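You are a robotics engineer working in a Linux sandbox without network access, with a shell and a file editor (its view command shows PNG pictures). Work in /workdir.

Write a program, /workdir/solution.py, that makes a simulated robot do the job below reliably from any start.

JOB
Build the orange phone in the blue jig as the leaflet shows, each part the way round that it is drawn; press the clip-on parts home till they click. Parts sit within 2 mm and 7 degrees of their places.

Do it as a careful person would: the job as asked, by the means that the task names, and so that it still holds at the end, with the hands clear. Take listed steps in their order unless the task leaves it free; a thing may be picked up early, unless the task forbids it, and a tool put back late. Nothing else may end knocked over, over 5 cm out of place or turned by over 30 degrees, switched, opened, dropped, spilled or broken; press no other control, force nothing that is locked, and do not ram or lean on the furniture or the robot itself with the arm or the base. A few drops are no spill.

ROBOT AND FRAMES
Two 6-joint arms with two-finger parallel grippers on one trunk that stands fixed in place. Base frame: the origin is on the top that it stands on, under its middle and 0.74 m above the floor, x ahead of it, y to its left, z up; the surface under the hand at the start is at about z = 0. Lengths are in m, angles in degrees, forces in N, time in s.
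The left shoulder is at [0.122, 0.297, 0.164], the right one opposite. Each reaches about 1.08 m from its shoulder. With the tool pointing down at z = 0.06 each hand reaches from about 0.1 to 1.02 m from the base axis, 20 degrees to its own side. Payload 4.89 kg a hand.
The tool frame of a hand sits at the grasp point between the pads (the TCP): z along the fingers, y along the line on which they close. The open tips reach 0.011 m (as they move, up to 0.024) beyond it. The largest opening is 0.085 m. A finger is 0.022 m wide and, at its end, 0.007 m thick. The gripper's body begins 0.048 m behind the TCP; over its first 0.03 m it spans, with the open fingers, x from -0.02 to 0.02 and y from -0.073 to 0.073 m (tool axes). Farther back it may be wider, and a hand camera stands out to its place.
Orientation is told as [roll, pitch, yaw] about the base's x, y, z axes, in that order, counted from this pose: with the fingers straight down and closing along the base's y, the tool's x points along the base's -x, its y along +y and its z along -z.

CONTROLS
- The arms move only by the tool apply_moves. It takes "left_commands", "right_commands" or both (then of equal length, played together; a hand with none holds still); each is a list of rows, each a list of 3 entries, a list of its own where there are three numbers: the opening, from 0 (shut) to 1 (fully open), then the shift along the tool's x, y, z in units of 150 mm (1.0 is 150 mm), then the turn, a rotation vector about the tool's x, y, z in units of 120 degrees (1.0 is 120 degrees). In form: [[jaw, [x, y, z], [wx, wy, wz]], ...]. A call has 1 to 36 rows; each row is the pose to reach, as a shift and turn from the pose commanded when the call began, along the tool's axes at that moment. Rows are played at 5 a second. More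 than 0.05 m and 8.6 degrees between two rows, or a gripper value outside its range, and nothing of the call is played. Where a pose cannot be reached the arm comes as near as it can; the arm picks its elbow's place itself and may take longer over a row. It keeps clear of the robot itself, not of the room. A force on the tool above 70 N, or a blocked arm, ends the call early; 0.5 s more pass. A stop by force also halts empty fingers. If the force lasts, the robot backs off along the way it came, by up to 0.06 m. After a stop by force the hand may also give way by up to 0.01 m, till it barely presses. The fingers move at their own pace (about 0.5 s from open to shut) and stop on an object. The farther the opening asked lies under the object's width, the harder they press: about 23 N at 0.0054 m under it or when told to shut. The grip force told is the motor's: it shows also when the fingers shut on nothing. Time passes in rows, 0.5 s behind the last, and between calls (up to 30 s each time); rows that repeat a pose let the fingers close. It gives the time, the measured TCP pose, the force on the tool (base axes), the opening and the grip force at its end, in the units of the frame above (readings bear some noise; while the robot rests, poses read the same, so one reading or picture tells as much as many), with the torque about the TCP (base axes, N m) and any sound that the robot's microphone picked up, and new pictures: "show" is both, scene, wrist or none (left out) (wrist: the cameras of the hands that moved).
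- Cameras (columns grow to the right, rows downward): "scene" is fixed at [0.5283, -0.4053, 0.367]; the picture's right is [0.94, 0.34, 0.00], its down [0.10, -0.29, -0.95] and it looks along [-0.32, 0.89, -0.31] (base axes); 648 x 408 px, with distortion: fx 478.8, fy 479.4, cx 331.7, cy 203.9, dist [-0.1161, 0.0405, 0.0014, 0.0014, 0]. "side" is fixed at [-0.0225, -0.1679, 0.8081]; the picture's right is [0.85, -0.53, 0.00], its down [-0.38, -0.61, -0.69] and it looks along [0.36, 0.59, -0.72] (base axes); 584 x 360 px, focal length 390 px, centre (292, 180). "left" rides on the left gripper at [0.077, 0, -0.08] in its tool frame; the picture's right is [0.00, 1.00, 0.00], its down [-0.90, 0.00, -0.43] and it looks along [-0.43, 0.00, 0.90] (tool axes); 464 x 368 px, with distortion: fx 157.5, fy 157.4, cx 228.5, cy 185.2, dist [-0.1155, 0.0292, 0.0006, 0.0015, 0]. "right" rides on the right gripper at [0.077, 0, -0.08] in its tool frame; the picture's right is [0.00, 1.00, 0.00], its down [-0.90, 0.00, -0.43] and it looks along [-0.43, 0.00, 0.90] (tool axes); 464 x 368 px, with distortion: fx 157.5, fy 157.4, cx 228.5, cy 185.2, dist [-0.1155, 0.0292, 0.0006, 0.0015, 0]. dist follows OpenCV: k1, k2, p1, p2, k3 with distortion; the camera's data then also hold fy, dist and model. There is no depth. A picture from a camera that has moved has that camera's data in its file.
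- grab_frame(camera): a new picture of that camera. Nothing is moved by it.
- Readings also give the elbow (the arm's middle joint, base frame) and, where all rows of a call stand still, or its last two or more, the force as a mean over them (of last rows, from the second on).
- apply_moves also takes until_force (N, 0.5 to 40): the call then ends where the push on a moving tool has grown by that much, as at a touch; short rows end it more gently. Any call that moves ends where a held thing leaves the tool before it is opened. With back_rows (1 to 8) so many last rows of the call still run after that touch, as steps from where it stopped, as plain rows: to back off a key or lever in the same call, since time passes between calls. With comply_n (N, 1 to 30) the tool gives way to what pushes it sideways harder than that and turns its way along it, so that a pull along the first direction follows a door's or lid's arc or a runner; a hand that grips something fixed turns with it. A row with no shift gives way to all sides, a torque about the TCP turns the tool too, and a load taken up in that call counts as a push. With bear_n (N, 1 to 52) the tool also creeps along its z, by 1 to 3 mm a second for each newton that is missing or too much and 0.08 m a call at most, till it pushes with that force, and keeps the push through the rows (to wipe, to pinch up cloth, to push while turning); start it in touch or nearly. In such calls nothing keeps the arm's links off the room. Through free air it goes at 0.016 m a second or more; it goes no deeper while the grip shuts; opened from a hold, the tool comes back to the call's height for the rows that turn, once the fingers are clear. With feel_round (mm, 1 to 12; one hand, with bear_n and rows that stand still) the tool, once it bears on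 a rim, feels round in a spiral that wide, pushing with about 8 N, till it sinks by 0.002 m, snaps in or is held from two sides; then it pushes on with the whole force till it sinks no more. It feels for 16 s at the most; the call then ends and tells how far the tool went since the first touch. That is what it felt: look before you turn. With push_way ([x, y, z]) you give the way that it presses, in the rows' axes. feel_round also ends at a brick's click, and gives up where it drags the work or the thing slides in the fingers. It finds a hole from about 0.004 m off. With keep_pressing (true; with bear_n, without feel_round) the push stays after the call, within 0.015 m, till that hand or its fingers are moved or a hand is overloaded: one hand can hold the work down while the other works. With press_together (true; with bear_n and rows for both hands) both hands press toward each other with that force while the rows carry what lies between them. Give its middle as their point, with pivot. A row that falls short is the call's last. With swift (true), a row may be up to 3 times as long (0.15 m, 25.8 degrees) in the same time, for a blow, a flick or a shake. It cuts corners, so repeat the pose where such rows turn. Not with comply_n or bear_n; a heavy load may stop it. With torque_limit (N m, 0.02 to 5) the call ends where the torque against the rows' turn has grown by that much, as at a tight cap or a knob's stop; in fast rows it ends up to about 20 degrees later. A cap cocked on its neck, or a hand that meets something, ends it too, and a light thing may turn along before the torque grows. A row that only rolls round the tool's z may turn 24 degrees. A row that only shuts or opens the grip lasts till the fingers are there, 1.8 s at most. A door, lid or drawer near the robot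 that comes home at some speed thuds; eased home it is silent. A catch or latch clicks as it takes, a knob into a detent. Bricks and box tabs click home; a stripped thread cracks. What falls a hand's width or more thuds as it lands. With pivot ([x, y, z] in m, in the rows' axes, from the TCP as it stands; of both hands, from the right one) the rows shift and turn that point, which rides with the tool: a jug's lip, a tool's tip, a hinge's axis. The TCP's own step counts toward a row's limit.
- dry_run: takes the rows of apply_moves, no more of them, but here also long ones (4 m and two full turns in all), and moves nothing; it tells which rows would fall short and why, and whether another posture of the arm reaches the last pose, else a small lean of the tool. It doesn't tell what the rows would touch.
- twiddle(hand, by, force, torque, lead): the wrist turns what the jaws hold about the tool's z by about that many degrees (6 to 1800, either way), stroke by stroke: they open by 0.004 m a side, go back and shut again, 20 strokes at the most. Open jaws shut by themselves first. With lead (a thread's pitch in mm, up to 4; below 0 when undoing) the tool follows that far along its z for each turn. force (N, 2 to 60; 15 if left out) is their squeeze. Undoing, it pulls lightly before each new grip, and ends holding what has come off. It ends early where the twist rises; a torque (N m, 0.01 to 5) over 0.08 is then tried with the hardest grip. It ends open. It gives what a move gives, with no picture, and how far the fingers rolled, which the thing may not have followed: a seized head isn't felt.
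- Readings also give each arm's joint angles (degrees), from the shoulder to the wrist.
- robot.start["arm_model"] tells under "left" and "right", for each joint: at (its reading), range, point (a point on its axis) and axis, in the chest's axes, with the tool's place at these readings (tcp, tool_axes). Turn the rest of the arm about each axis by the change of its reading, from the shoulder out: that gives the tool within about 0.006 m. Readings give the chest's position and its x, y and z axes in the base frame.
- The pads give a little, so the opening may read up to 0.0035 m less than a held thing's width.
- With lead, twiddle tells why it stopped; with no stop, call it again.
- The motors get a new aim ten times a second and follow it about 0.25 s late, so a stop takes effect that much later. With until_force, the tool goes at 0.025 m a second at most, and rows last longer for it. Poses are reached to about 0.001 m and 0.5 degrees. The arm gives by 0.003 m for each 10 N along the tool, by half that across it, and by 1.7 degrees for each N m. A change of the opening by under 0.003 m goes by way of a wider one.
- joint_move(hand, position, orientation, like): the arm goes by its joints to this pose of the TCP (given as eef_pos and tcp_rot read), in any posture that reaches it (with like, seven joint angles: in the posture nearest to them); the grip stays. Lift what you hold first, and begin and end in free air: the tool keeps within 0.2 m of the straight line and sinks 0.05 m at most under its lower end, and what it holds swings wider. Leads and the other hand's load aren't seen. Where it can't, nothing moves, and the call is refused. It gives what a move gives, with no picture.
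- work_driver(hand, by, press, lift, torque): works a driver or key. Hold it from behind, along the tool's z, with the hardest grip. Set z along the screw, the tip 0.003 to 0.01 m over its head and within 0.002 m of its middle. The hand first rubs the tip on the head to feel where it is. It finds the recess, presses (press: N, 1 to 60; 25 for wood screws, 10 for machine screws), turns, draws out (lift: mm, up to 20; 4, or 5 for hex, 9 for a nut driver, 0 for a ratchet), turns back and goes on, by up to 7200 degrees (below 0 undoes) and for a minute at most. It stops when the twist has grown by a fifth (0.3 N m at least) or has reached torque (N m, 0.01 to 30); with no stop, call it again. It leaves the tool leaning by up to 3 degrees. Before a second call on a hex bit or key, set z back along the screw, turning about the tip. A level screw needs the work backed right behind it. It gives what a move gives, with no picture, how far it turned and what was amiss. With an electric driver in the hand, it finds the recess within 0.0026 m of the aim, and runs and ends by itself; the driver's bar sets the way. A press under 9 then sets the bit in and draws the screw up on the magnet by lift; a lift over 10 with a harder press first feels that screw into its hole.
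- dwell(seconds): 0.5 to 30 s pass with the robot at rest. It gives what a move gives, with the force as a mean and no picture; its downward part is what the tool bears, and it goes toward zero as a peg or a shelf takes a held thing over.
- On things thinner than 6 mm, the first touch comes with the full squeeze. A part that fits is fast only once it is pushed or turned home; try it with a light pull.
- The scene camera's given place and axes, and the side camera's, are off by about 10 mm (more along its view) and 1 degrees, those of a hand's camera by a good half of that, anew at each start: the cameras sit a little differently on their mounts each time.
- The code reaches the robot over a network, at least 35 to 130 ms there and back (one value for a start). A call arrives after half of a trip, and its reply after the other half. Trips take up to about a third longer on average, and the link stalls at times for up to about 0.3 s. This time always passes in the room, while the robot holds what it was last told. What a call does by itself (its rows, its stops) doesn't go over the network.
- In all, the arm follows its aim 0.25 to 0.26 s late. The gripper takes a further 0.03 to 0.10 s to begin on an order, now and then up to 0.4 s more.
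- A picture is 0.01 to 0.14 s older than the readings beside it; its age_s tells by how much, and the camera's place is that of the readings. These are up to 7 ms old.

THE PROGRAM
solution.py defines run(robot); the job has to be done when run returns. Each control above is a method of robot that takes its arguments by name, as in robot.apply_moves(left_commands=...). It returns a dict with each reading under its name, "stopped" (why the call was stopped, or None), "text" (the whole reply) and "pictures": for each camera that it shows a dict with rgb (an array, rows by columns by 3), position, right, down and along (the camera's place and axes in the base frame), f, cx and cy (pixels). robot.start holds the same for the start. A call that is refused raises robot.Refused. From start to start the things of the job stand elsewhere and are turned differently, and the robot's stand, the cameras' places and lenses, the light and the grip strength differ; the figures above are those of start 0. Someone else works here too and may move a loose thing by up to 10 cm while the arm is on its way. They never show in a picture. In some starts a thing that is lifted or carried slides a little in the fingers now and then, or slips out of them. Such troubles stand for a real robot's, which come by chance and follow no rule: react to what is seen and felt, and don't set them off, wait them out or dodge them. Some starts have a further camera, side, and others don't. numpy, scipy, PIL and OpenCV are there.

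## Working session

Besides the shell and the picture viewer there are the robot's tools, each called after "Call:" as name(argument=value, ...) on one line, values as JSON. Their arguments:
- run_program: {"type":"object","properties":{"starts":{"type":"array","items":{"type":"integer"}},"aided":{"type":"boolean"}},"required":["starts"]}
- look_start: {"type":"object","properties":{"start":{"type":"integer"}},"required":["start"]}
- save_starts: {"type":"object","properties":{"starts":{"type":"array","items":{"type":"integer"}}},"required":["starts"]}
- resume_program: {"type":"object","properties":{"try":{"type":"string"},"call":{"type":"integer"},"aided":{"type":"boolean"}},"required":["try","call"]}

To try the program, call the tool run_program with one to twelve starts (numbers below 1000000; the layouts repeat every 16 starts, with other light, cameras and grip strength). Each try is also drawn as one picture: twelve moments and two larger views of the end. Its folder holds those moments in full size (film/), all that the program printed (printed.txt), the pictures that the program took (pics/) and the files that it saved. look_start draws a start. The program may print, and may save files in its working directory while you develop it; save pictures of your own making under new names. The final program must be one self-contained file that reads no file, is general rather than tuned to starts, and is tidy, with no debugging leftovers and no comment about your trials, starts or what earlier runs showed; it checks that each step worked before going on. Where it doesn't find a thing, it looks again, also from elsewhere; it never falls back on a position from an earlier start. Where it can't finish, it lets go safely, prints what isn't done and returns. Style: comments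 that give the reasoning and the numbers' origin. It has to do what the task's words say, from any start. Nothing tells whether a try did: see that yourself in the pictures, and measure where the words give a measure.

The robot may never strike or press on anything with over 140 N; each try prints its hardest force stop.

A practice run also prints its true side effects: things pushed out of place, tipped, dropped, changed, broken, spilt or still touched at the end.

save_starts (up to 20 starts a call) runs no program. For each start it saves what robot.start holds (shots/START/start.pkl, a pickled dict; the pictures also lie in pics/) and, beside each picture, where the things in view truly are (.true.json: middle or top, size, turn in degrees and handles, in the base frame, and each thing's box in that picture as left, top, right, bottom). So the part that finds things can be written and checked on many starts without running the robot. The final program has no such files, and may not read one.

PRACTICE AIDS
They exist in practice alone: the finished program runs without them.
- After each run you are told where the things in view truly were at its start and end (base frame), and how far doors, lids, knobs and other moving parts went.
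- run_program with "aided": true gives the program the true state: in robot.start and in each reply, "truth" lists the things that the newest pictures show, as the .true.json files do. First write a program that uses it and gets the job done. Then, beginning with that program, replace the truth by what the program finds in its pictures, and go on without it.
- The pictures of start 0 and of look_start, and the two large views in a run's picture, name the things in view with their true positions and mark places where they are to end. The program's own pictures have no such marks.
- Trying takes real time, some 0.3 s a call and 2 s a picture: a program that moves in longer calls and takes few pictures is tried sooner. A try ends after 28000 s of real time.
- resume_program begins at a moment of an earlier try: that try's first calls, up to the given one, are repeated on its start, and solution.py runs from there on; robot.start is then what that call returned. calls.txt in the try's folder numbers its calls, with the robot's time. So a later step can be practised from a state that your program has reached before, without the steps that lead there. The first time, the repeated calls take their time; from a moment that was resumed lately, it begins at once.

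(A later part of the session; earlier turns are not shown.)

```bash
cd /workdir; cat src/30_fit.py src/35_parts.py
```

```text
# ----------------------------------------------------------------------------------------------
# Shapes, and fitting them to pictures
# ----------------------------------------------------------------------------------------------
# Typical colours of top faces in balanced pictures.
PALETTE = dict(
    ground=(0, 0, 0), black=(39, 42, 38), glass=(32, 35, 32), plate=(80, 90, 84), post=(38, 42, 40), grey=(84, 91, 83),
    white=(160, 171, 152), steel=(155, 163, 143), gold=(170, 155, 85), brass=(165, 148, 72), copper=(155, 100, 52),
    red=(125, 47, 36), orange=(170, 97, 38), rust=(108, 55, 18), yellow=(158, 143, 50), cream=(180, 182, 138),
    green=(48, 116, 77), board=(38, 80, 48), teal=(48, 85, 82), blue=(45, 82, 115), navy=(50, 70, 100),
    azure=(47, 84, 130), purple=(72, 52, 92), lens=(28, 31, 38), ring=(32, 36, 35), leg=(22, 28, 24), hole=(35, 38, 31),
    text=(77, 112, 106))


def box(x, y, length, width, corner=0.0):
    """Outline (mm) of a rectangle about x, y with rounded corners."""
    angles = np.radians([q * 90 + a for q in range(4) for a in ((0, 22.5, 45, 67.5, 90) if corner else (45,))])
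    signs = np.repeat([[1, 1], [-1, 1], [-1, -1], [1, -1]], len(angles) // 4, 0)
    return [x, y] + signs * [length / 2 - corner, width / 2 - corner] + corner * np.c_[np.cos(angles), np.sin(angles)]


def disc(x, y, diameter):
    angles = np.radians(np.arange(0, 360, 15))
    return [x, y] + diameter / 2 * np.c_[np.cos(angles), np.sin(angles)]


def solid(outline, bottom, top, colour, foot=None):
    """A convex block between two heights (mm); foot is its outline at the bottom, if that differs."""
    rings = [np.c_[ring, np.full(len(ring), z)] * MM for ring, z in ((outline, top), (outline if foot is None else foot, bottom))]
    return [(*rings, colour)]


def mark(outline, height, colour):
    """A flat print, or a hole, on a face."""
    return solid(outline, height + 0.01, height + 0.01, colour)


class Shape:
    """Blocks in a part's own axes: x along the phone to its bottom end, z up from the part's foot.

    level is the height (mm) of the face that shows most; sag is how far the foot hangs below a pedestal.
    """

    FINE = 3            # samples per cell and axis when drawing
    SIDE_SHADE = 0.6    # upright faces get about this share of a top face's light

    def __init__(self, level, *solids, sag=0.0):
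        self.level, self.sag = level * MM, sag * MM
        self.solids = sorted(sum(solids, []), key=lambda s: s[0][0, 2])
        self.colours = ["ground"] + sorted({colour for _, _, colour in self.solids})
        self.paint = np.array([PALETTE[colour] for colour in self.colours], np.float32)
        self.points = np.vstack([ring for top, foot, _ in self.solids for ring in (top, foot)])
        self.reach = np.linalg.norm(self.points[:, :2], axis=1).max()
        self.height = self.points[:, 2].max()

    def cast(self, points, eye):
        """Where the rays from the eye through these points meet the level."""
        return eye[:2] + (points[:, :2] - eye[:2]) * (eye[2] - self.level) / np.maximum(eye[2] - points[:, 2:], MM)

    def lettered(self, shares):
        """The share of each cell that bears text, which differs from one maker to the next."""
        return shares @ np.array([colour == "text" for colour in self.colours], np.float32)

    def draw(self, eye, middle, size, step):
        """Each colour's share of each cell of a plan (as View.plan gives it), seen from the eye."""
        canvas = np.zeros(np.multiply(size, self.FINE), np.uint8)
        origin = (np.array(canvas.shape) - 1) / 2
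        for top, foot, colour in self.solids:
            rings = [((self.cast(ring, eye) - middle) * self.FINE / step + origin)[:, ::-1] for ring in (top, foot)]
            # Filling includes the outline's own samples, so it is drawn in by half a sample.
            rings = [((r - 0.5 * np.sign(np.round(r - r.mean(0), 3))) * 16).round().astype(np.int32) for r in rings]
            index = 2 * self.colours.index(colour)
            if foot[0, 2] < top[0, 2]:
                cv2.fillConvexPoly(canvas, cv2.convexHull(np.vstack(rings)), index + 1, shift=4)
            cv2.fillConvexPoly(canvas, rings[0], index, shift=4)
        rows, columns = np.ogrid[:canvas.shape[0], :canvas.shape[1]]
        count = 2 * len(self.colours)
        cells = (rows // self.FINE * size[1] + columns // self.FINE) * count + canvas
        shares = np.bincount(cells.ravel(), minlength=size[0] * size[1] * count).reshape(*size, count)
        shares = shares.astype(np.float32) / self.FINE ** 2
        return shares[..., ::2] + self.SIDE_SHADE * shares[..., 1::2]


def blur(image, sigma):
    return cv2.GaussianBlur(image, (0, 0), sigma).reshape(image.shape)


class Comparison:
    """A shape drawn at a pose and compared with a view.

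    Each colour's value is solved for, and only detail of about the size soft (m) or a pixel is
    compared, so light, colour cast, gloss and soft shadows hardly matter. Gives the normal equations
    (weight, pull) for a small shift and turn of the shape about its origin in the base's axes.
    """

    def __init__(self, view, shape, pose, soft=0.0):
        eye = pose.inverse()(view.camera.p)
        pixel = np.linalg.norm(eye - [0, 0, shape.level]) / view.focal[0]
        smooth = np.hypot(0.6 * pixel, soft)
        sigma = step = np.hypot(0.45 * pixel, smooth)       # the camera's own blur is about 0.45 pixels
        outline = shape.cast(shape.points, eye)
        low, high = outline.min(0) - 5 * sigma, outline.max(0) + 5 * sigma
        middle, size = (low + high) / 2, np.minimum((high - low) / step, 900).astype(int) + 1
        fine = 1 if step < 1.2 * pixel else 3
        image, valid = view.plan(pose @ Frame([*middle, shape.level]), fine * size, step / fine)
        centres = np.s_[fine // 2::fine, fine // 2::fine]
        image, valid = blur(image, fine * smooth / step)[centres].copy(), valid[centres]
        shares = blur(shape.draw(eye, middle, size, step), 0.96)
        clear = cv2.erode(valid.astype(np.float32), np.ones((3, 3), np.uint8))[..., None]
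        self.shown = np.sum(clear[..., 0] * (1 - shares[..., 0])) / np.sum(1 - shares[..., 0])
        clear[shape.lettered(shares) > 0.25] = 0
        valid = (clear[..., 0] > 0) & (blur(shares[..., 0], 1.5) < 0.995)
        self.weight, self.pull, self.explained = np.zeros((6, 6)), np.zeros(6), 0.0
        if valid.sum() < 40:
            return
        means = (shares[valid] ** 3).T @ image[valid] / ((shares[valid] ** 3).sum(0)[:, None] + 1e-9)
        detail, layers = [a - 0.9 * blur(a * clear, 2.5) / (blur(clear, 2.5) + 1e-4) for a in (image, shares)]
        seen, drawn = detail[valid], layers[valid]
        trust = np.ones((len(seen), 1), np.float32)
        for _ in range(2):
            ridge = 0.15 * np.eye(len(means))
            colours = np.linalg.solve(drawn.T @ (drawn * trust) + ridge, drawn.T @ (seen * trust) + ridge @ means)
            miss = seen - drawn @ colours.astype(np.float32)
            energy = np.zeros(size, np.float32)
            energy[valid] = (miss ** 2).sum(1)
            # Glints, neighbours and hard shadows leave large misses; those places count less.
            scale = 2 * energy[valid].mean() + 3.0
            trust = 1 / (1 + blur(energy, 1.0)[valid][:, None] / scale)
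        predicted = layers @ colours.astype(np.float32)
        slopes = [cv2.Sobel(predicted, cv2.CV_32F, dx, 1 - dx, ksize=1)[valid] / (2 * step) for dx in (0, 1)]
        x, y = ((np.argwhere(valid) - (size - 1) / 2) * step + middle).T
        z, one, nil = shape.level + 0 * x, 1 + 0 * x, 0 * x
        rise = np.stack([nil, nil, one, y, -x, nil], 1) / (eye[2] - shape.level)
        motion = [np.stack([one, nil, nil, nil, z, -y], 1) + rise * (x - eye[0])[:, None],
                  np.stack([nil, one, nil, -z, nil, x], 1) + rise * (y - eye[1])[:, None]]
        # Neighbouring cells share their errors, so about ten of them count as one measurement.
        trust = trust[:, 0] / (10 * np.sum(trust * miss ** 2) / trust.sum() + 10)
        for slope, moves in zip(slopes, motion):
            self.pull -= moves.T @ (trust * (slope * miss).sum(1))
            for other_slope, other_moves in zip(slopes, motion):
                self.weight += moves.T @ (other_moves * (trust * (slope * other_slope).sum(1))[:, None])
        axes = np.kron(np.eye(2), pose.R)
        self.weight, self.pull = axes @ self.weight @ axes.T, axes @ self.pull
        self.explained = 1 - np.sum(miss ** 2) / np.sum((seen - seen.mean(0)) ** 2)
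        self.colours, self.image, self.shares, self.valid = colours, image, shares, valid
        self.detail, self.predicted = detail, predicted


def nudged(pose, change):
    """A pose shifted and turned about its origin by a six-vector (m, radians; base axes)."""
    return Frame(pose.p + change[:3], turn_by(np.degrees(change[3:])) @ pose.R)


def offset(pose, reference):
    return np.r_[pose.p - reference.p, np.radians(turn_of(pose.R @ reference.R.T))]


SOFTS = (1.2 * MM, 0.6 * MM, 0.0)     # blurred pictures pull from farther off, sharp ones tell most


def fit(views, shape, guess, free, softs=SOFTS):
    """The pose at which the shape agrees best with the views, and the last comparisons.

    free names what may change, in the guess's own axes: x, y, z for shifts and X, Y, Z for turns.
    """
    moves = np.kron(np.eye(2), guess.R)[:, ["xyzXYZ".index(name) for name in free]]
    # A weak pull (5 mm, 10 degrees) toward the guess keeps in place what the pictures do not tell.
    prior = np.diag(1 / np.repeat([5 * MM, np.radians(10)], 3) ** 2)
    pose = guess
    for soft in softs:
        for _ in range(6):
            compared = [Comparison(view, shape, pose, soft) for view in views]
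            weight = prior + sum(c.weight for c in compared)
            pull = sum(c.pull for c in compared) - prior @ offset(pose, guess)
            change = moves @ np.linalg.solve(moves.T @ weight @ moves, moves.T @ pull)
            moved = np.linalg.norm(change[:3]) + shape.reach * np.linalg.norm(change[3:])
            pose = nudged(pose, change * min(1.0, (2 * soft + MM) / (moved + 1e-9)))
            if moved < 0.03 * MM + 0.15 * soft:
                break
    return pose, compared


def calibrate(views, shape, pose):
    """Finds a hand camera's mount, and the place and yaw of a shape lying level, from views of it."""
    mount = views[0].mount
    for soft in np.repeat([6, 3, 1.2, 0.0], 5) * MM:
        weight, pull = np.diag(1 / np.repeat([0.02, 0.05, 0.05], 3) ** 2), np.zeros(9)
        for view in views:
            # To a picture, moving the camera is the same as moving the shape the other way.
            camera, moves = view.camera, np.zeros((6, 9))
            moves[:3, :3] = moves[3:, 3:6] = -camera.R
            moves[:3, 3:6] = -np.cross(camera.R.T, pose.p - camera.p).T
            moves[0, 6] = moves[1, 7] = moves[5, 8] = 1
            compared = Comparison(view, shape, pose, soft)
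            weight += moves.T @ compared.weight @ moves
            pull += moves.T @ compared.pull
        change = np.linalg.solve(weight, pull)
        mount.error = mount.error @ nudged(Frame(), change[:6])
        pose = nudged(pose, np.r_[change[6:8], 0, 0, 0, change[8]])
    return pose, [Comparison(view, shape, pose).explained for view in views]
# ----------------------------------------------------------------------------------------------
# The jig and the parts. All sizes are in mm, measured in close pictures of the hand cameras.
# ----------------------------------------------------------------------------------------------
BOTH = (1, -1)
CORNERS = [(i, j) for i in BOTH for j in BOTH]


def rim(outline, bottom, top, colour="black", closed=True):
    """The thin walls round a pocket. They lean outward, so they funnel a part in."""
    walls = []
    for a, b in zip(outline[:None if closed else -1], np.roll(outline, -1, 0)):
        out = unit(np.array([b[1] - a[1], a[0] - b[0]]))
        foot = np.array([a, b, b + 0.7 * out, a + 0.7 * out])
        walls += solid(foot + 0.45 * out, bottom, top, colour, foot)
    return walls


def block(length, width, height, colour, *details):
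    return Shape(height, solid(box(0, 0, length, width), 0, height, colour), *details)


def bracket(length, *details):
    """A thin plate on two legs."""
    legs = [solid(box(0, s * 27.5, length - 2, 1), 0, 8, "leg") for s in BOTH]
    return Shape(8.8, *legs, solid(box(0, 0, length, 56.7), 8, 8.8, "black"), *details)


JIG_PAD = 15.8
JIG = Shape(
    7.9, solid(box(0, 0, 198, 111, 6), 0, 7.9, "blue"), mark(np.array([[-82, 10], [-96.3, 0], [-82, -10]]), 7.9, "red"),
    solid(box(0, 0, 133, 49), 7.9, JIG_PAD, "black"), mark(box(0, -46, 108, 8), 7.9, "text"),
    *[solid(disc(91 * i, 47 * j, 6.3), 7.9, 9, "steel") + solid(box(60.5 * i, 33.5 * j, 18, 4), 7.9, 20.7, "white")
      + solid(box(71.5 * i, 22.2 * j, 4, 18), 7.9, 20.7, "white") for i, j in CORNERS])

PLATE, POSTS, BOARD = 3.3, 5.0, 6.2         # heights of the frame's floor, its posts and the boards' faces
FRAME = Shape(
    PLATE, solid(box(0, 0, 138, 62, 5), 0, 1.6, "glass"), solid(box(0, 0, 133.7, 57.8, 4), 1.6, PLATE, "plate"),
    mark(np.array([[-32.5, -2], [-39.7, -7], [-32.5, -12]]), PLATE, "red"),
    *[rim(outline, PLATE, 5.3) for outline in (box(-57.5, -17, 13.6, 9.6), box(-58.5, 0, 9.6, 13.6), box(-58.5, 17, 10.6, 10.6),
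                                               box(54, 16.5, 17.6, 17.6), disc(54, -19.5, 11.6))],
    *[rim(([17, 0] + [i, j] * np.array([[24.3, 17.3], [24.3, 26.3], [15.3, 26.3]]))[::i * j], PLATE, 5.3, closed=False)
      for i, j in CORNERS],
    *[solid(disc(x, y, 4.6), PLATE, POSTS, "post") for x, y in ((-45, 21), (-29.5, 0), (-14, -21), (48, 3), (60, 3))],
    *[solid(disc(x, y, 4.6), PLATE, POSTS, "gold") + solid(disc(x, y, 0.8), POSTS, 7.5, "gold", disc(x, y, 2))
      for x, y in ((-45, -21), (-14, 21), (48, -8), (60, -8))])

MAIN_BOARD = block(
    38.6, 52.8, 1.2, "board", *[mark(disc(15.3 * s, 20.7 * s, 2.7), 1.2, "hole") for s in BOTH],
    rim(box(-10.5, 16.5, 14.4, 14.4), 1.2, 3), rim(box(-10.5, 0, 11.4, 11.4), 1.2, 3),
    rim(box(8.5, -9.5, 14.2, 8.2), 1.2, 3, "steel"), solid(box(14.5, -21, 4, 8), 1.2, 2.5, "white"),
    *[mark(outline, 1.2, "gold") for outline in (box(-10.5, 16.5, 9, 3), box(-10.5, 0, 6, 3), box(8, 6.5, 18, 18),
                                                 box(-7.5, -16, 10, 12), *[box(x, -9.5, 1.2, 5) for x in (4.5, 8.5, 12.5)])],
    solid(box(8, 6.5, 16, 16), 1.2, 3, "black"), solid(box(-7.5, -16, 8, 10), 1.2, 3, "black"))

PORT_BOARD = block(
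    19.8, 17.6, 1.2, "navy", *[mark(disc(6 * s, -5, 2.8), 1.2, "hole") for s in BOTH],
    solid(box(-5.5, 3.1, 4, 8), 1.2, 2.5, "white"), solid(box(6.3, 3.1, 7.1, 8.6), 1.2, 4.3, "steel"))

LINK_STRIP = Shape(
    1.7, solid(np.array([[-10, -14.1], [10, 7.1], [10, 14.1], [-10, -7.1]]), 1, 1.7, "orange"),
    *[solid(box(20 * s, 10.6 * s, 20.3, 7), 1, 1.7, "orange") + solid(box(31.75 * s, 10.6 * s, 6, 9), 0, 2.2, "black")
      + mark(box(31.75 * s, 10.6 * s, 5, 7.4), 2.2, "steel") for s in BOTH], sag=1)

BACK_COVER = Shape(
    13.5, solid(box(0, 0, 138, 62, 5), 0, 13.5, "orange"), rim(box(-40, 8.25, 15.3, 33.4), 13.5, 14.9, "rust"),
    *[mark(disc(x, y, diameter), 13.5, "hole") for x, y, diameter in ((-40, 16.5, 9.8), (-40, 0, 8.6), (-20.5, 0, 13.8))],
    mark(box(24, 0, 44, 12), 13.5, "text"))


class Part:
    """A part and its place in the phone.

    place: x, y and the foot's height in the frame's axes. symmetry: the turn (degrees) after which it
    looks the same, 0 if round. sides: length, width and top of the faces that the pads can hold.
    presses: the spots (x, y, height) on which it is pressed home.
    """

    def __init__(self, name, shape, place, symmetry, sides, presses=None):
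        self.name, self.shape, self.symmetry = name, shape, symmetry
        self.place = Frame(np.array(place) * MM)
        self.sides = np.array(sides) * MM
        self.presses = np.array(presses) * MM if presses else np.array([[0, 0, shape.height]])


def shield(length, width, colour, hole_x, hole_y):
    return block(length, width, 3.9, colour, *[mark(disc(hole_x * i, hole_y * j, 1.15), 3.9, "black") for i, j in CORNERS])


PARTS = [
    Part("phone frame", FRAME, (0, 0, 0), 360, (138, 62, 1.6), [(10, 0, PLATE)]),
    Part("headphone jack", block(12.6, 8.6, 5, "red", *[mark(box(0, 2 * s, 9, 1.1), 5, "gold") for s in BOTH]),
         (-57.5, -17, PLATE), 180, (12.6, 8.6, 5)),
    Part("earpiece", block(8.6, 12.6, 5, "white", mark(box(0, 0, 4, 9, 1.7), 5, "grey")),
         (-58.5, 0, PLATE), 180, (8.6, 12.6, 5)),
    Part("selfie camera", block(9.6, 9.6, 4.7, "purple", solid(disc(0, 0, 6.5), 4.7, 4.9, "black")),
         (-58.5, 17, PLATE), 90, (9.6, 9.6, 4.7)),
    Part("vibration motor", Shape(4, solid(disc(0, 0, 10.6), 0, 4, "steel"), mark(disc(0, 0, 8.4), 4, "azure")),
         (54, -19.5, PLATE + 0.5), 0, (10.6, 10.6, 4)),
    Part("loudspeaker", block(16.6, 16.6, 5, "black", mark(disc(0, 0, 13), 5, "grey")),
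         (54, 16.5, PLATE), 90, (16.6, 16.6, 5)),
    Part("main board", MAIN_BOARD, (-29.5, 0, POSTS), 360, (38.6, 52.8, 1.1), [(4, 0, 3)]),
    Part("port board", PORT_BOARD, (54, -3, POSTS), 360, (19.8, 99, 1.2), [(5, 3, 4.3)]),
    Part("wide camera", block(10.6, 10.6, 4.3, "brass", solid(disc(0, 0, 7.7), 4.3, 5.8, "black")),
         (-40, 0, BOARD), 90, (10.6, 10.6, 4.2)),
    Part("main camera", block(13.6, 13.6, 4.2, "black", solid(disc(0, 0, 9.4), 4.2, 5.7, "ring"), mark(disc(0, 0, 6.6), 5.7, "lens")),
         (-40, 16.5, BOARD), 90, (13.6, 13.6, 4.2)),
    Part("square shield", shield(17.7, 17.7, "steel", 4.5, 4.5), (-21.5, 6.5, BOARD), 90, (17.7, 17.7, 3.9)),
    Part("card reader", block(13.8, 7.9, 3.8, "yellow", mark(box(0, 0, 9, 4.9), 3.8, "steel")),
         (-21, -9.5, BOARD), 180, (13.8, 7.9, 3.8)),
    Part("copper shield", shield(9.8, 11.8, "copper", 2.5, 3), (-37, -16, BOARD), 180, (9.8, 11.8, 3.9)),
    Part("battery", block(47.4, 51.6, 5.3, "teal", mark(box(-19.6, 0, 7.1, 50.6), 5.3, "cream"),
                          mark(box(4, -1, 33.5, 41), 5.3, "text")),
         (17, 0, PLATE), 360, (47.4, 51.6, 5.3)),
    Part("link strip", LINK_STRIP, (16.75, -10.5, 7.6), 180, (69.5, 99, 2), [(31.75 * s, 10.6 * s, 2.2) for s in BOTH]),
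    Part("large bracket", bracket(38.7, mark(disc(-10.5, 16.5, 11.8), 8.8, "hole"), mark(disc(-10.5, 0, 10), 8.8, "hole"),
                                  mark(box(8, 21, 12, 3), 8.8, "gold"), mark(box(8, -19, 12, 8), 8.8, "gold"),
                                  rim(disc(8.9, 0, 12.5), 8.8, 10.3, "ring")),
         (-29.5, 0, PLATE), 360, (38.7, 56.7, 8.8), [(4, 0, 10.3)]),
    Part("small bracket", bracket(18.8, *[mark(box(0, 18 * s, 12, 6), 8.8, "gold") for s in BOTH]),
         (54, 0, PLATE), 180, (18.8, 56.7, 8.8)),
    Part("fingerprint reader", Shape(3.9, solid(disc(0, 0, 11.7), 0, 3.9, "green"), mark(disc(0, 0, 11.7), 3.9, "steel"),
                                     mark(disc(0, 0, 9.4), 3.91, "green")),
         (-20.6, 0, PLATE + 8.8), 0, (11.7, 11.7, 3.9)),
    Part("back cover", BACK_COVER, (0, 0, 1.6), 360, (138, 62, 13.5), [(0, 0, 13.5)]),
    Part("camera cover", Shape(3.9, solid(box(0, 0, 14.5, 32.6, 2), 0, 3.9, "black"),
                               *[mark(disc(0, 8.2 * s, 10), 3.9, "ring") + mark(disc(0, 8.2 * s, 7.1), 3.91, "lens") for s in BOTH]),
         (-40, 8.25, 15.1), 180, (14.5, 32.6, 3.9)),
]
def assembly(parts):
    """The shape of these parts in their places."""
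    solids = [(part.place(top), part.place(foot), colour) for part in parts for top, foot, colour in part.shape.solids]
    return Shape(POSTS, solids)
```

```bash
cd /workdir; cat src/38_search.py src/40_kin.py
```

```text
# ----------------------------------------------------------------------------------------------
# Searching pictures for a shape
# ----------------------------------------------------------------------------------------------
SEARCH_LEVEL = 0.012        # about the middle between the tops of parts on the bench and on pedestals
TRAY = np.array([133, 144, 127], np.float32)
# Gloss and shade change brightness far more than hue, so the two hue axes count more.
HUE = 2.5
COLOUR_AXES = np.array([[0.33, 0.33, 0.33], [HUE, -HUE, 0], [-HUE / 2, -HUE / 2, HUE]], np.float32).T
HALO, GAIN, NOISE, SMEAR = 0.4, (0.6, 1.6), 10, 0.7


def templates(shape, symmetry, step, pixel):
    """For each yaw: the shape's colours from straight above, the ground's share, and a window round it."""
    half = int(shape.reach / step) + 4
    shares = shape.draw(np.array([0, 0, 1.0]), np.zeros(2), (2 * half + 1,) * 2, step)
    layers = blur(np.dstack([shares @ shape.paint @ COLOUR_AXES, 1 - shares[..., 0], shape.lettered(shares)]), 0.8)
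    layers[..., 1:3] = blur(layers[..., 1:3], SMEAR * pixel / step)       # the cameras smear hue more than brightness
    # From one yaw to the next the far corner moves by about two cells.
    for yaw in np.linspace(0, symmetry, max(1, round(np.radians(symmetry) * shape.reach / step / 2)), endpoint=False):
        turned = cv2.warpAffine(layers, cv2.getRotationMatrix2D((half, half), yaw, 1), layers.shape[:2])
        cover, text = turned[..., 3], turned[..., 4]
        shade = 1 - HALO * blur(cover, 0.004 / step)        # a soft shadow lies round each thing
        yield yaw, turned[..., :3].transpose(2, 0, 1), (1 - cover) * shade, np.minimum(1, 3 * blur(cover, 1.5)) - 0.9 * text


def strangeness(ground):
    """Squared distance of colours (first axis) from those of bench, tray or both, in light or shade."""
    usual = np.array([BENCH, TRAY]) @ COLOUR_AXES
    amounts = np.tensordot(np.linalg.pinv(usual.T), ground, 1)
    light = amounts.sum(0)
    tray = np.clip(amounts[1] / np.maximum(light, 0.1), -0.2, 1.1)
    return ((ground - np.clip(light, 0.55, 1.5) * np.tensordot(usual.T, [1 - tray, tray], 1)) ** 2).sum(0)


def search(view, shape, symmetry, near=None, count=2, any_ground=False):
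    """The places in a view that look most like the shape lying face up: (score, point, yaw) each.

    The score is the share of the contrast in the window that the shape explains, given the best ground
    colour and a brightness between 0.6 and 1.6 of the usual. The points lie at SEARCH_LEVEL.
    """
    eye = view.camera.p
    height = eye[2] - SEARCH_LEVEL
    step = max(0.9 * height / view.focal[0], np.ptp(shape.points[:, :2], axis=0).min() / (10 if near is None else 16))
    # The search goes out to 45 degrees from the vertical, or 0.025 m round a given point.
    size = cv2.getOptimalDFTSize(2 * int(((height if near is None else 0.025) + shape.reach) / step) + 9)
    centre = Frame([*(eye if near is None else near)[:2], SEARCH_LEVEL])
    fine = 1 if step < 1.5 * height / view.focal[0] else 3
    image, valid = view.plan(centre, (fine * size,) * 2, step / fine)
    image = blur(cv2.resize(image, (size, size), interpolation=cv2.INTER_AREA), 0.5) @ COLOUR_AXES
    valid = cv2.resize(valid.astype(np.float32), (size, size), interpolation=cv2.INTER_AREA)
    image, power, valid = [rfft2(layers) for layers in (image.transpose(2, 0, 1), (image ** 2).sum(-1), valid)]

    def summed(spectrum):
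        """For each place of the template's corner, the sum over the template."""
        return irfft2(spectrum, (size, size))[..., :size - len(window) + 1, :size - len(window) + 1]

    best = best_yaw = 0
    for yaw, paint, ground, window in templates(shape, symmetry, step, height / view.focal[0]):
        area, bare = window.sum(), np.sum(ground ** 2 * window)
        overlap = np.tensordot(paint, ground * window, 2)[:, None, None] / bare
        paint = paint - ground * overlap
        kernels = rfft2(np.array([*paint * window, ground * window / bare, window]), (size, size)).conj()
        along, round_it = summed((image * kernels[:3]).sum(0)), summed(image * kernels[3])
        norm, total = np.sum(paint ** 2 * window), summed(power * kernels[4])
        gain = np.clip(along / norm, *GAIN)
        miss = total - bare * (round_it ** 2).sum(0) - 2 * gain * along + gain ** 2 * norm
        miss += 0 if any_ground else bare * strangeness(round_it - gain * overlap)
        contrast = total - (summed(image * kernels[4]) ** 2).sum(0) / area
        score = 1 - (miss + NOISE * area) / (contrast + NOISE * area)      # 20: the pictures' grain, squared
        score[summed(valid * kernels[4]) < 0.9 * area] = 0
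        best, best_yaw = np.maximum(best, score), np.where(score > best, yaw, best_yaw)
    found = []
    for _ in range(count):
        cell = np.unravel_index(best.argmax(), best.shape)
        if best[cell] > 0:
            found.append((best[cell], centre([*(np.array(cell) - (len(best) - 1) / 2) * step, 0]), best_yaw[cell]))
        cv2.circle(best, (int(cell[1]), int(cell[0])), len(window) // 2, 0, -1)
    return found


# ----------------------------------------------------------------------------------------------
# The arms' geometry, and paths that keep them clear of the room and of each other
# ----------------------------------------------------------------------------------------------
# Link sizes are those of robot.start["arm_model"]; the right arm mirrors the left one in y.
SHOULDER = np.array([0.06, 0.42, 0.164])
UPPER_ARM, FOREARM, WRIST_LINK, TOOL_LENGTH = 0.425, 0.392, 0.100, 0.242
UPPER_OFFSET, FOREARM_OFFSET, TOOL_OFFSET = 0.138, 0.007, 0.134
SIDE = {"left": 1.0, "right": -1.0}
OTHER = {"left": "right", "right": "left"}
DOWN = np.diag([-1.0, 1.0, -1.0])                 # the tool's axes at roll = pitch = yaw = 0
CAMERA_ON_TOOL = np.array([0.077, 0.0, -0.08])
MARGIN = 0.008                                    # least gap between the arm's hull and anything else
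SHY = 0.016                                       # the robot itself refuses to come nearer to its own body

# Balls (x, y, z, radius; tool axes) that cover gripper, linkage, camera and the box behind it.
GRIPPER_BALLS = np.array([
    [0, 0, -0.135, 0.042], [0, 0, -0.10, 0.042], [0, 0, -0.065, 0.033],
    [0, 0.04, -0.08, 0.027], [0, -0.04, -0.08, 0.027],
    [0.08, 0, -0.092, 0.022], [0.055, 0, -0.105, 0.015], [-0.052, 0, -0.095, 0.025]])


def chain(points, radius, count):
    """Balls along the straight line between two points."""
    a, b = np.array(points, float)
    return [[*(a + t * (b - a)), radius] for t in np.linspace(0, 1, count)]


# The mast between the arms as the fixed cameras show it: foot, plate, leaning pole and head.
MAST_BALLS = np.array(
    chain([(0, 0, 0.02), (0, 0, 0.06)], 0.055, 2) + chain([(-0.10, 0, 0.095), (0.072, 0, 0.095)], 0.028, 8)
    + chain([(0, 0, 0.11), (-0.16, 0, 0.75)], 0.024, 22) + chain([(-0.16, 0, 0.78), (-0.16, 0, 0.9)], 0.025, 4)
    + chain([(-0.13, -0.11, 0.9), (-0.13, 0.11, 0.9)], 0.06, 5))


def tool_frame(p, yaw, lean=(0, 0, 0)):
    """The tool at p pointing down with this yaw, then leaned by a rotation vector in its own axes."""
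    return Frame(p, turn_z(yaw) @ DOWN @ turn_by(lean))


def posture(side, tools, opening=0.085):
    """Inverse kinematics of one arm, elbow up, for a list of tool frames.

    Returns the balls that cover the arm (poses x balls x 4), how many degrees are left to the
    nearest joint limit (below 0: out of reach), and heading and roll of the first and last joint.
    """
    mirror = np.array([1.0, SIDE[side], 1.0])
    p = np.array([t.p for t in tools]) * mirror
    R = np.array([t.R for t in tools]) * mirror[:, None] * mirror
    axis = R[:, :, 2]
    wrist = p - TOOL_LENGTH * axis
    out = wrist[:, :2] - SHOULDER[:2]
    distance = np.linalg.norm(out, axis=1)
    heading = np.arctan2(out[:, 1], out[:, 0]) + np.arcsin(np.minimum(1, TOOL_OFFSET / distance))
    ahead = np.stack([np.cos(heading), np.sin(heading), 0 * heading], 1)
    outward = np.stack([-np.sin(heading), np.cos(heading), 0 * heading], 1)
    link = unit(np.cross(axis, outward))
    hub = wrist - WRIST_LINK * link
    reach, rise = np.sum((hub - SHOULDER) * ahead, 1), hub[:, 2] - SHOULDER[2]
    cosine = (reach ** 2 + rise ** 2 - UPPER_ARM ** 2 - FOREARM ** 2) / (2 * UPPER_ARM * FOREARM)
    bend = np.arccos(np.clip(cosine, -1, 1))
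    lift = np.arctan2(reach, rise) - np.arctan2(FOREARM * np.sin(bend), UPPER_ARM + FOREARM * np.cos(bend))
    roll = np.degrees(np.arctan2(np.sum(axis * np.cross(link, R[:, :, 0]), 1), -np.sum(link * R[:, :, 0], 1)))
    # Bent by under 12 degrees the elbow is too near to stretched; past 159 the wrist nears the upper arm.
    slack = np.min([np.degrees(bend) - 12, 158.5 - np.degrees(bend), 174 - abs(roll),
                    165 - abs(np.degrees(heading)), 1000 * (distance - TOOL_OFFSET - 0.02)], 0)

    elbow = SHOULDER + UPPER_ARM * (np.sin(lift)[:, None] * ahead + np.cos(lift)[:, None] * [0, 0, 1])
    shoulder = SHOULDER + 0 * p
    fore = hub + (TOOL_OFFSET - FOREARM_OFFSET) * outward
    tubes = [(shoulder - [0, 0, 0.13], shoulder + [0, 0, 0.01], 0.068, 3),
             (shoulder - 0.07 * outward, shoulder - 0.158 * outward, 0.062, 3),
             (shoulder - UPPER_OFFSET * outward, elbow - UPPER_OFFSET * outward, 0.054, 11),
             (elbow - 0.158 * outward, elbow, 0.062, 4),
             (elbow - FOREARM_OFFSET * outward, fore, 0.044, 11),
             (fore + 0.02 * outward, hub, 0.044, 5),
             (hub - 0.02 * link, wrist, 0.044, 4),
             (wrist - 0.02 * axis, wrist + 0.08 * axis, 0.044, 4)]
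    balls = [np.c_[a + t * (b - a), np.full(len(p), r)] for a, b, r, n in tubes for t in np.linspace(0, 1, n)]
    # The linkage spans 0.073 m a side when open and about 0.055 m when shut.
    finger, knuckle = opening / 2 + 0.005, 0.033 + 0.2 * opening
    fingers = [[0, s * y, z, r] for s in (1, -1)
               for y, z, r in ((finger, 0.005, 0.013), (finger + 0.006, -0.022, 0.018), (knuckle, -0.052, 0.023))]
    for ball in np.vstack([GRIPPER_BALLS, fingers]):
        balls.append(np.c_[p + R @ ball[:3], np.full(len(p), ball[3])])
    return np.stack(balls, 1) * [*mirror, 1], slack, np.degrees(heading), roll


OWN_TRUNK, OWN_HAND = slice(0, 17), slice(37, None)     # balls of base to upper arm; of wrist and hand


def ball_gap(a, b):
    """Least gap between two sets of balls, for each pose of the first."""
    gaps = np.linalg.norm(a[..., :, None, :3] - b[..., None, :, :3], axis=-1)
    return (gaps - a[..., :, None, 3] - b[..., None, :, 3]).min((-1, -2))


class Room:
    """What stands in the arms' way: convex solids, each a list of planes (outward normal, offset)."""

    def __init__(self):
        self.solids = {}

    def put(self, name, frame, planes):
        normals = unit(np.array([n for n, _ in planes], float)) @ frame.R.T
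        points = frame([point for _, point in planes])
        self.solids[name] = (normals, np.sum(normals * points, 1))

    def hides(self, eye, point):
        """Whether a solid stands between the eye and the point, or round the point."""
        ray = np.linspace(eye, point, 30)
        return any(np.all(ray @ normals.T < offsets - 0.01, 1).any() for normals, offsets in self.solids.values())

    def gap(self, balls):
        gap = np.minimum(ball_gap(balls[:, 3:], MAST_BALLS), ball_gap(balls[:, OWN_HAND], balls[:, OWN_TRUNK]) - SHY)
        moving = balls[:, 3:]
        for normals, offsets in self.solids.values():
            outside = (moving[..., :3] @ normals.T - offsets).max(-1) - moving[..., 3]
            gap = np.minimum(gap, outside.min(1))
        return gap


def lean_of(tool):
    """The tool's lean, as tool_frame takes it."""
    tilt = np.cross([0, 0, -1], tool.R[:, 2])
    return np.degrees(np.arcsin(np.linalg.norm(tilt))) * tool.R.T @ tilt / (np.linalg.norm(tilt) + 1e-12)


def blend(side, start, goal, swing):
    """Tool frames from start to goal, at most 0.01 m and 2 degrees apart.

    The tool goes straight, or with swing in an arc round the shoulder. It turns the way that keeps
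    the last joint within its range.
    """
    _, _, heading, roll = posture(side, [start, goal])
    leans = [lean_of(start), lean_of(goal)]
    yaw = SIDE[side] * (heading + roll)
    yaw += wrap(np.array([yaw_of(t.R @ turn_by(-lean) @ DOWN) for t, lean in zip((start, goal), leans)]) - yaw)
    centre = SHOULDER[:2] * [1, SIDE[side]]
    ends = [complex(*(t.p[:2] - centre)) for t in (start, goal)]
    sweep = np.angle(ends[1] / ends[0])
    length = np.linalg.norm(goal.p - start.p) + swing * 0.5 * abs(sweep) * max(map(abs, ends))
    turn = abs(yaw[1] - yaw[0]) + np.linalg.norm(leans[1] - leans[0])
    frames = []
    for t in np.linspace(0, 1, 2 + int(max(length / 0.01, turn / 2))):
        p = start.p + t * (goal.p - start.p)
        if swing:
            z = ends[0] * np.exp(1j * sweep * t) * (1 + t * (abs(ends[1] / ends[0]) - 1))
            p[:2] = centre + [z.real, z.imag]
        frames.append(tool_frame(p, yaw[0] + t * (yaw[1] - yaw[0]), leans[0] + t * (leans[1] - leans[0])))
    return frames


def polar_tool(side, heading, reach, z, roll=0.0):
    """The upright tool for a heading of the first joint, a reach along it and a roll of the last."""
    c, s = np.cos(np.radians(heading)), np.sin(np.radians(heading))
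    x, y = SHOULDER[0] + reach * c + TOOL_OFFSET * s, SHOULDER[1] + reach * s - TOOL_OFFSET * c
    return tool_frame([x, SIDE[side] * y, z], SIDE[side] * (heading + roll))


def clearance(room, side, tools, opening, other=None):
    """For each tool frame the arm's least gap to the room and the other arm; -1 where out of reach."""
    balls, slack, _, _ = posture(side, tools, opening)
    gap = room.gap(balls)
    if other is not None:
        gap = np.minimum(gap, ball_gap(balls[:, 3:], other) - SHY)
    return np.where(slack < 0, -1.0, gap)


def find_path(room, side, start, goal, opening, other):
    """A clear path as a list of tool frames, or None. It may be as tight as its own ends are."""
    ends = clearance(room, side, [start, goal], opening, other)
    if ends[1] < MARGIN / 2:
        return None

    def leg(a, b):
        for swing in (False, True):
            frames = blend(side, a, b, swing)
            checked = frames[::-2]
            # Away from its ends the path keeps 0.02 m, since the arm lags and cuts corners.
            needed = np.min([np.full(len(checked), 0.02)] + [
                gap - 0.002 + 0.1 * np.linalg.norm([f.p - end.p for f in checked], axis=1)
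                for gap, end in zip(np.maximum(ends, -0.05), (start, goal))], 0)
            if np.all(clearance(room, side, checked, opening, other) >= needed):
                return frames
        return None

    direct = leg(start, goal)
    if direct:
        return direct
    _, _, heading, roll = posture(side, [start, goal])
    low, lean = min(start.p[2], goal.p[2]), Frame(R=turn_by((lean_of(start) + lean_of(goal)) / 2))
    stops = [polar_tool(side, h, r, z, q) @ lean
             for h in np.linspace(heading.min() - 15, heading.max() + 15, 7) for r in (0.25, 0.35, 0.45, 0.55, 0.65)
             for z in (low, low + 0.1, 0.35, 0.5) for q in {roll[0], roll[1], roll.mean()}]
    stops += [end.shifted([dx, 0, dz]) for end in (start, goal) for dx in (0, -0.08) for dz in (0.05, 0.15, 0.3)]
    stops = [s for s, gap in zip(stops, clearance(room, side, stops, opening, other)) if gap > 0.02]
    stops.sort(key=lambda s: np.linalg.norm(s.p - start.p) + np.linalg.norm(s.p - goal.p))
    outward, inward = [], []
    for stop in stops[:80]:
        first, last = leg(start, stop), leg(stop, goal)
        if first and last:
            return first + last[1:]
        outward += [first] * bool(first)
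        inward += [last] * bool(last)
    for first in outward[::max(1, len(outward) // 8)]:
        for last in inward[::max(1, len(inward) // 8)]:
            middle = leg(first[-1], last[0])
            if middle:
                return first + middle[1:] + last[1:]
    return None
```

```bash
cd /workdir; cat src/50_rig.py src/60_grips.py
```

```text
# ----------------------------------------------------------------------------------------------
# Moving the hands
# ----------------------------------------------------------------------------------------------
FULL_OPENING = 0.085
UP = np.array([0, 0, 1.0])
TRAVEL_HEIGHT = 0.08    # of the TCP: the tips and what hangs from them then clear the jig and the trays
GIVE = 0.0003           # the arm gives by this many m for each N along the tool


class Hand:
    """One arm with its gripper and camera. Lengths are in m and in the base frame."""

    def __init__(self, rig, side):
        self.rig, self.side = rig, side
        self.mount = Mount()
        self.jaw = min(rig.reply[side + "_gripper_width"], FULL_OPENING)      # the opening asked for
        self.bias = np.zeros(3)
        self.aim = self.tool                                                  # the pose commanded
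        self.sounds = []
        # The two arms' readings differ by about 1 mm, so each keeps its own measure of bench and phone.
        self.bench, self.phone = 0.0, None

    def reading(self, name):
        return self.rig.reply[f"{self.side}_{name}"]

    @property
    def other(self):
        return self.rig.hands[OTHER[self.side]]

    @property
    def opening(self):
        return self.reading("gripper_width")

    @property
    def tool(self):
        turn = Rotation.from_euler("xyz", self.reading("tcp_rot"), degrees=True).as_matrix()
        return Frame(self.reading("eef_pos") + self.bias, turn @ DOWN)

    @property
    def force(self):
        return np.array(self.rig.reply.get(self.side + "_mean force", self.reading("force")))

    @property
    def balls(self):
        return posture(self.side, [self.tool], self.opening)[0][0]

    def take_in(self, picture):
        """The view of a picture taken at rest. Parts are measured by the camera's stated place, so the
        TCP reading, which is up to some mm off that, is shifted to agree with it."""
        view = View(picture, self.mount, self.side, self.opening)
        miss = view.tool.p - self.tool.p
        miss *= 1.0 if np.linalg.norm(miss) > 0.6 * MM else 0.5
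        self.bias, self.aim = self.bias + miss, self.aim.shifted(miss)
        return view

    def look(self):
        self.hold(show="wrist")
        return self.take_in(self.rig.reply["pictures"][self.side])

    def play(self, steps, **options):
        """One call of apply_moves; steps are frames relative to the pose commanded at its start."""
        rows = [[self.jaw / FULL_OPENING, np.round(s.p / 0.15, 7).tolist(), np.round(turn_of(s.R) / 120, 7).tolist()]
                for s in steps]
        self.rig.reply = self.rig.robot.apply_moves(**{self.side + "_commands": rows}, **options)
        for line in self.rig.reply["text"].splitlines():
            self.sounds += line.replace(",", " ").split()[1:] if line.startswith("heard:") else []
        return self.rig.reply["stopped"]

    def hold(self, rows=1, **options):
        return self.play([Frame()] * rows, **options)

    def rows(self, tools, **options):
        """Moves through these tool frames. The arm stops up to 1 mm from what is commanded, anew at each
        move, so the commanded pose is kept track of and only drawn slowly toward the readings."""
        back = self.aim.inverse()
        stopped = self.play([back @ tool for tool in tools], **options)
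        miss = offset(self.tool, tools[-1])
        lost = stopped or np.linalg.norm(miss[:3]) > 1.8 * MM or np.linalg.norm(miss[3:]) > 0.015
        self.aim = self.tool if lost else nudged(tools[-1], 0.3 * miss)
        return stopped

    def settle(self, goal, within, turn=0.35):
        """Asks for a pose again and again until the arm happens to stop near enough to it.

        within: mm along the pads, across them and in height; turn: degrees.
        """
        axes = np.array([np.cross(goal.R[:, 1], UP), goal.R[:, 1], UP])
        for attempt in range(60):
            miss, slack = offset(self.tool, goal), 1 + attempt / 25
            square = np.degrees(np.abs(miss[3:]).max()) <= turn * slack
            if square and np.all(np.abs(axes @ miss[:3]) <= np.multiply(within, MM * slack)):
                return
            if self.force[2] > 6 or self.rows([Frame(goal.p, self.aim.R if square else goal.R)]):
                break
        raise Trouble(f"the {self.side} hand does not come to rest at {goal.p.round(3)}")

    def bear(self, force, rows):
        """Creeps straight down until it pushes with this force. Rows that stand still keep it on its line."""
        stopped = self.hold(rows, bear_n=force, push_way=(-self.aim.R[2]).tolist())
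        self.aim = self.tool.shifted([0, 0, -self.force[2] * GIVE])
        return stopped

    def rise(self, height, way=UP):
        start = self.aim
        return self.rows([start.shifted(part * height * way) for part in (0.15, 0.5, 1)])

    def follow(self, path, speed=0.2):
        """Runs along a path from blend or find_path, easing in and out."""
        tools, last = [], path[0]
        for index, tool in enumerate(path[1:], 1):
            # Path frames are 0.01 m and 2 degrees apart; rows may be 0.05 m and 8.6 degrees.
            limit = min(speed / 5, 0.015 * (1 + len(tools)), 0.01 + 0.005 * (len(path) - index))
            if (index == len(path) - 1 or np.linalg.norm(path[index + 1].p - last.p) > limit
                    or np.linalg.norm(turn_of(last.R.T @ path[index + 1].R)) > 7.2):
                tools.append(tool)
                last = tool
        while tools:
            chunk, tools = tools[:22], tools[22:]
            stopped = self.rows(chunk)
            if stopped:
                raise Trouble(f"the {self.side} arm was stopped on its way: {stopped}")
            miss = self.tool.inverse() @ chunk[-1]
            if np.linalg.norm(miss.p) > 0.008 or np.linalg.norm(turn_of(miss.R)) > 1.3:
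                raise Trouble(f"the {self.side} arm fell short of {chunk[-1].p.round(3)}")

    def room_for(self, tools, opening=None):
        """For each tool frame the gap to the room and to the other arm's base, which cannot make way."""
        opening = max(self.opening, self.jaw) if opening is None else opening
        return clearance(self.rig.room, self.side, tools, opening, self.other.balls[:3])

    def path_to(self, goal):
        return find_path(self.rig.room, self.side, self.tool, goal, max(self.opening, self.jaw), self.other.balls)

    def go(self, goal, then=(), speed=0.2):
        """Goes to a tool frame by a clear path. The other arm makes way for it, and for the frames to come."""
        opening = max(self.opening, self.jaw)
        wanted = [goal, *then]
        balls = posture(self.side, wanted, opening)[0]
        path = ball_gap(balls[:, 3:], self.other.balls).min() > SHY + MARGIN and self.path_to(goal)
        if not path:
            free_run = find_path(self.rig.room, self.side, self.tool, goal, opening, None)
            if not free_run:
                raise Trouble(f"no clear way for the {self.side} arm to {goal.p.round(3)}")
            self.other.make_way(posture(self.side, wanted + free_run[::-4], opening)[0])
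            path = self.path_to(goal)
            if not path:
                raise Trouble(f"the {self.other.side} arm cannot make way for the other")
        self.follow(path, speed)

    def travel(self, goal, then=()):
        """Goes from one low place to another, by way of the travel height unless they are near each other."""
        start = self.tool
        if np.linalg.norm(goal.p - start.p) > 0.09 or np.linalg.norm(turn_of(start.R.T @ goal.R)) > 15:
            for end in (start, goal):
                if end.p[2] < TRAVEL_HEIGHT - 0.008:
                    self.go(end.shifted((TRAVEL_HEIGHT - end.p[2]) * UP), [goal, *then])
        self.go(goal, then)

    def vantages(self, point, distance, way=UP, yaw=None):
        """Tool frames from which the camera sees a point from about this way and distance: (cost, frame),
        cheapest first. The tool turns little, or to the yaw given."""
        start = (self.tool.yaw + 180) if yaw is None else yaw
        ways = [way, UP] + [turn_z(a) @ [np.sin(b), 0, np.cos(b)] for a in range(0, 360, 45) for b in (0.35, 0.65)]
        camera, options = (STATED_CAMERA @ self.mount.error).p, []
        for turn in range(-180, 180, 30):
            for lean in (0, 20, -20):
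                axes = tool_frame([0, 0, 0], start + turn, (0, lean, 0)).R
                for other in ways:
                    x, y, z = -other @ axes
                    tool = Frame(point + distance * other - axes @ camera, axes)
                    # The point must lie between the fingertips and the picture's edge.
                    if -0.5 < x / z < 0.25 and abs(y / z) < 0.7:
                        tool.p[2] = max(tool.p[2], TRAVEL_HEIGHT - 0.014)
                        cost = 6 * np.linalg.norm(other - way) + abs(lean) / 20 + abs(turn) / (90 if yaw is None else 30)
                        options.append((cost, tool))
        options.sort(key=lambda option: option[0])
        for first in range(0, len(options), 12):
            batch = options[first:first + 12]
            yield from (option for option, gap in zip(batch, self.room_for([tool for _, tool in batch])) if gap > MARGIN)

    def make_way(self, balls):
        """Parks this arm where it leaves most room for the other, whose balls over its coming poses are given."""
        roll = np.clip(posture(self.side, [self.tool])[3][0], -90, 90)
        parks = [polar_tool(self.side, heading, reach, z, roll) for heading in range(-105, 106, 15)
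                 for reach in (0.22, 0.32, 0.45) for z in (0.3, 0.45, 0.62)]
        parks = [p for p, gap in zip(parks, clearance(self.rig.room, self.side, parks, self.opening)) if gap > 0.025]
        gaps = np.array([ball_gap(balls[:, 3:], own).min() for own in posture(self.side, parks, self.opening)[0]])
        travel = np.linalg.norm([p.p - self.tool.p for p in parks], axis=1)
        for index in np.argsort(0.02 * travel - np.minimum(gaps, 0.12))[:12]:
            path = self.path_to(parks[index])
            if path:
                return self.follow(path)

    def set_jaw(self, opening):
        self.jaw = float(np.clip(opening, 0, FULL_OPENING))
        self.hold()


class Rig:
    """The robot, its latest reply and what is known of the room."""

    def __init__(self, robot):
        self.robot, self.reply, self.room = robot, robot.start, Room()
        self.hands = {side: Hand(self, side) for side in SIDE}



    def look_at(self, point, distance, way=UP, yaw=None, hands=None):
        """A view of a point, by the hand that gets the best one with the least ado; None if none can."""
        offers = []
        for hand in hands or self.hands.values():
            for cost, tool in islice(hand.vantages(np.asarray(point), distance, way, yaw), 3):
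                offers.append((cost + 2 * np.linalg.norm(tool.p - hand.tool.p), hand, tool))
        for _, hand, tool in sorted(offers, key=lambda offer: offer[0]):
            try:
                hand.travel(tool)
                return hand.look()
            except Trouble as trouble:
                print(f"  looking from elsewhere: {trouble}")
        return None


# ----------------------------------------------------------------------------------------------
# Where the fingers can go
# ----------------------------------------------------------------------------------------------
FINGER_HALF_WIDTH, FINGER_THICKNESS = 0.011, 0.007
LEANS = (0, 12, -12, 22, -22, 32, -32)      # leaning about the closing line keeps the wrist off bases and walls
LEAST_DEPTH = 0.0027                        # with under 2 mm of a side between them, the tips ride over its top


def nip_frame(point, closing, lean, opening):
    """The tool that closes along this direction (degrees), with the fingertips' lowest edge at the point.

    Upright, that is the middle of their ends; leaned, it is their lower corner.
    """
    return tool_frame(point, closing - 90, (0, lean, 0)) @ Frame([FINGER_HALF_WIDTH * np.sign(lean), 0, -fingertip(opening)])


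def finger_points(opening, play):
    """Points (tool axes) on the ends and narrow faces of the fingers, which may open by play a side."""
    edge = FINGER_HALF_WIDTH + 0.5 * MM
    outline = [(x, 0) for x in np.linspace(-edge, edge, 33)] + [(s * edge, z * MM) for s in BOTH for z in range(1, 12)]
    return np.array([[x, s * y, fingertip(opening) - z] for x, z in outline for s in BOTH
                     for y in opening / 2 + np.linspace(0, FINGER_THICKNESS + play, 12)])


class Relief:
    """Heights of the jig and of what is built in it, in the frame's axes."""

    STEP, SIZE = 0.25 * MM, np.array([900, 560])

    def __init__(self, parts):
        self.heights = np.full(self.SIZE, -JIG_PAD * MM, np.float32)
        placed = [(JIG, Frame([0, 0, -JIG_PAD * MM]))] + [(part.shape, part.place) for part in parts]
        for top in sorted((pose(top) for shape, pose in placed for top, _, _ in shape.solids), key=lambda ring: ring[0, 2]):
            cv2.fillConvexPoly(self.heights, self.cells(top)[:, ::-1], float(top[0, 2]))

    def cells(self, points):
        return np.clip(points[:, :2] / self.STEP + self.SIZE / 2, 0, self.SIZE - 1).round().astype(np.int32)

    def headroom(self, points):
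        return np.min(points[:, 2] - self.heights[tuple(self.cells(points).T)])


class Grip:
    """A way to hold a part: the tool in the part's axes, and how far above its seat (m) the part still
    is when the fingers meet walls or neighbours."""

    def __init__(self, part, relief, closing, lean, along, depth):
        self.width, self.closing, self.lean, self.depth = part.sides[closing // 90 % 2], closing, lean, depth
        # Along the tool's x: the finger's middle, or its low corner 2.5 mm past the part's middle.
        point = turn_z(closing + 90) @ [along - 2.5 * MM * np.sign(lean), 0, part.sides[2] - depth]
        self.tool = nip_frame(point, closing, lean, self.width)
        self.under = depth - part.sides[2]
        self.short = max(0.0, -relief.headroom((part.place @ self.tool)(finger_points(self.width, 1.5 * MM))))
        self.cost = (self.short + 0.04 * abs(along) - 0.2 * min(depth, 5 * MM)) / MM + 0.04 * abs(lean) + 0.4 * bool(lean)


def grips(part, relief):
    """For each direction and lean the grip that lets the part down best."""
    found = []
    for closing in (0, 90, 180, 270):
        # The strip's two plugs lie at opposite ends of the pads, so it can only be held square.
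        square = part.shape is LINK_STRIP
        if part.sides[closing // 90 % 2] < FULL_OPENING - 0.008:
            depths = [LEAST_DEPTH, 3.2 * MM] + [5 * MM] * (part.sides[2] > 8 * MM).item()
            for lean in LEANS[:1] if square else LEANS:
                shifts = (0,) if square else (0, 1.5, -1.5) if lean else range(-8, 9)
                found.append(min((Grip(part, relief, closing, lean, along * MM, depth) for along in shifts for depth in depths),
                                 key=lambda grip: grip.cost))
    return found


def press_tools(part, spot, relief):
    """Tool frames (phone's axes) that put the shut fingertips on a spot of the seated part, clear of
    its neighbours, with a cost each."""
    points, found = finger_points(0.0, 0.5 * MM), []
    for closing in (0, 90, 180, 270):
        for lean in LEANS:
            options = []
            for x in (0,) if lean else (0, 4, -4, 8, -8):
                for y in (0, 2, -2, 4, -4):
                    tool = part.place @ nip_frame(spot + turn_z(closing + 90) @ [x * MM, y * MM, 0], closing, lean, 0.0)
                    short = max(0.0, 0.8 * MM - relief.headroom(tool(points)))
                    options.append((3 * short / MM + 0.05 * np.hypot(x, 2 * y) + 0.02 * abs(lean) + 0.3 * bool(lean), tool))
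            found.append(min(options, key=lambda option: option[0]))
    return found
```

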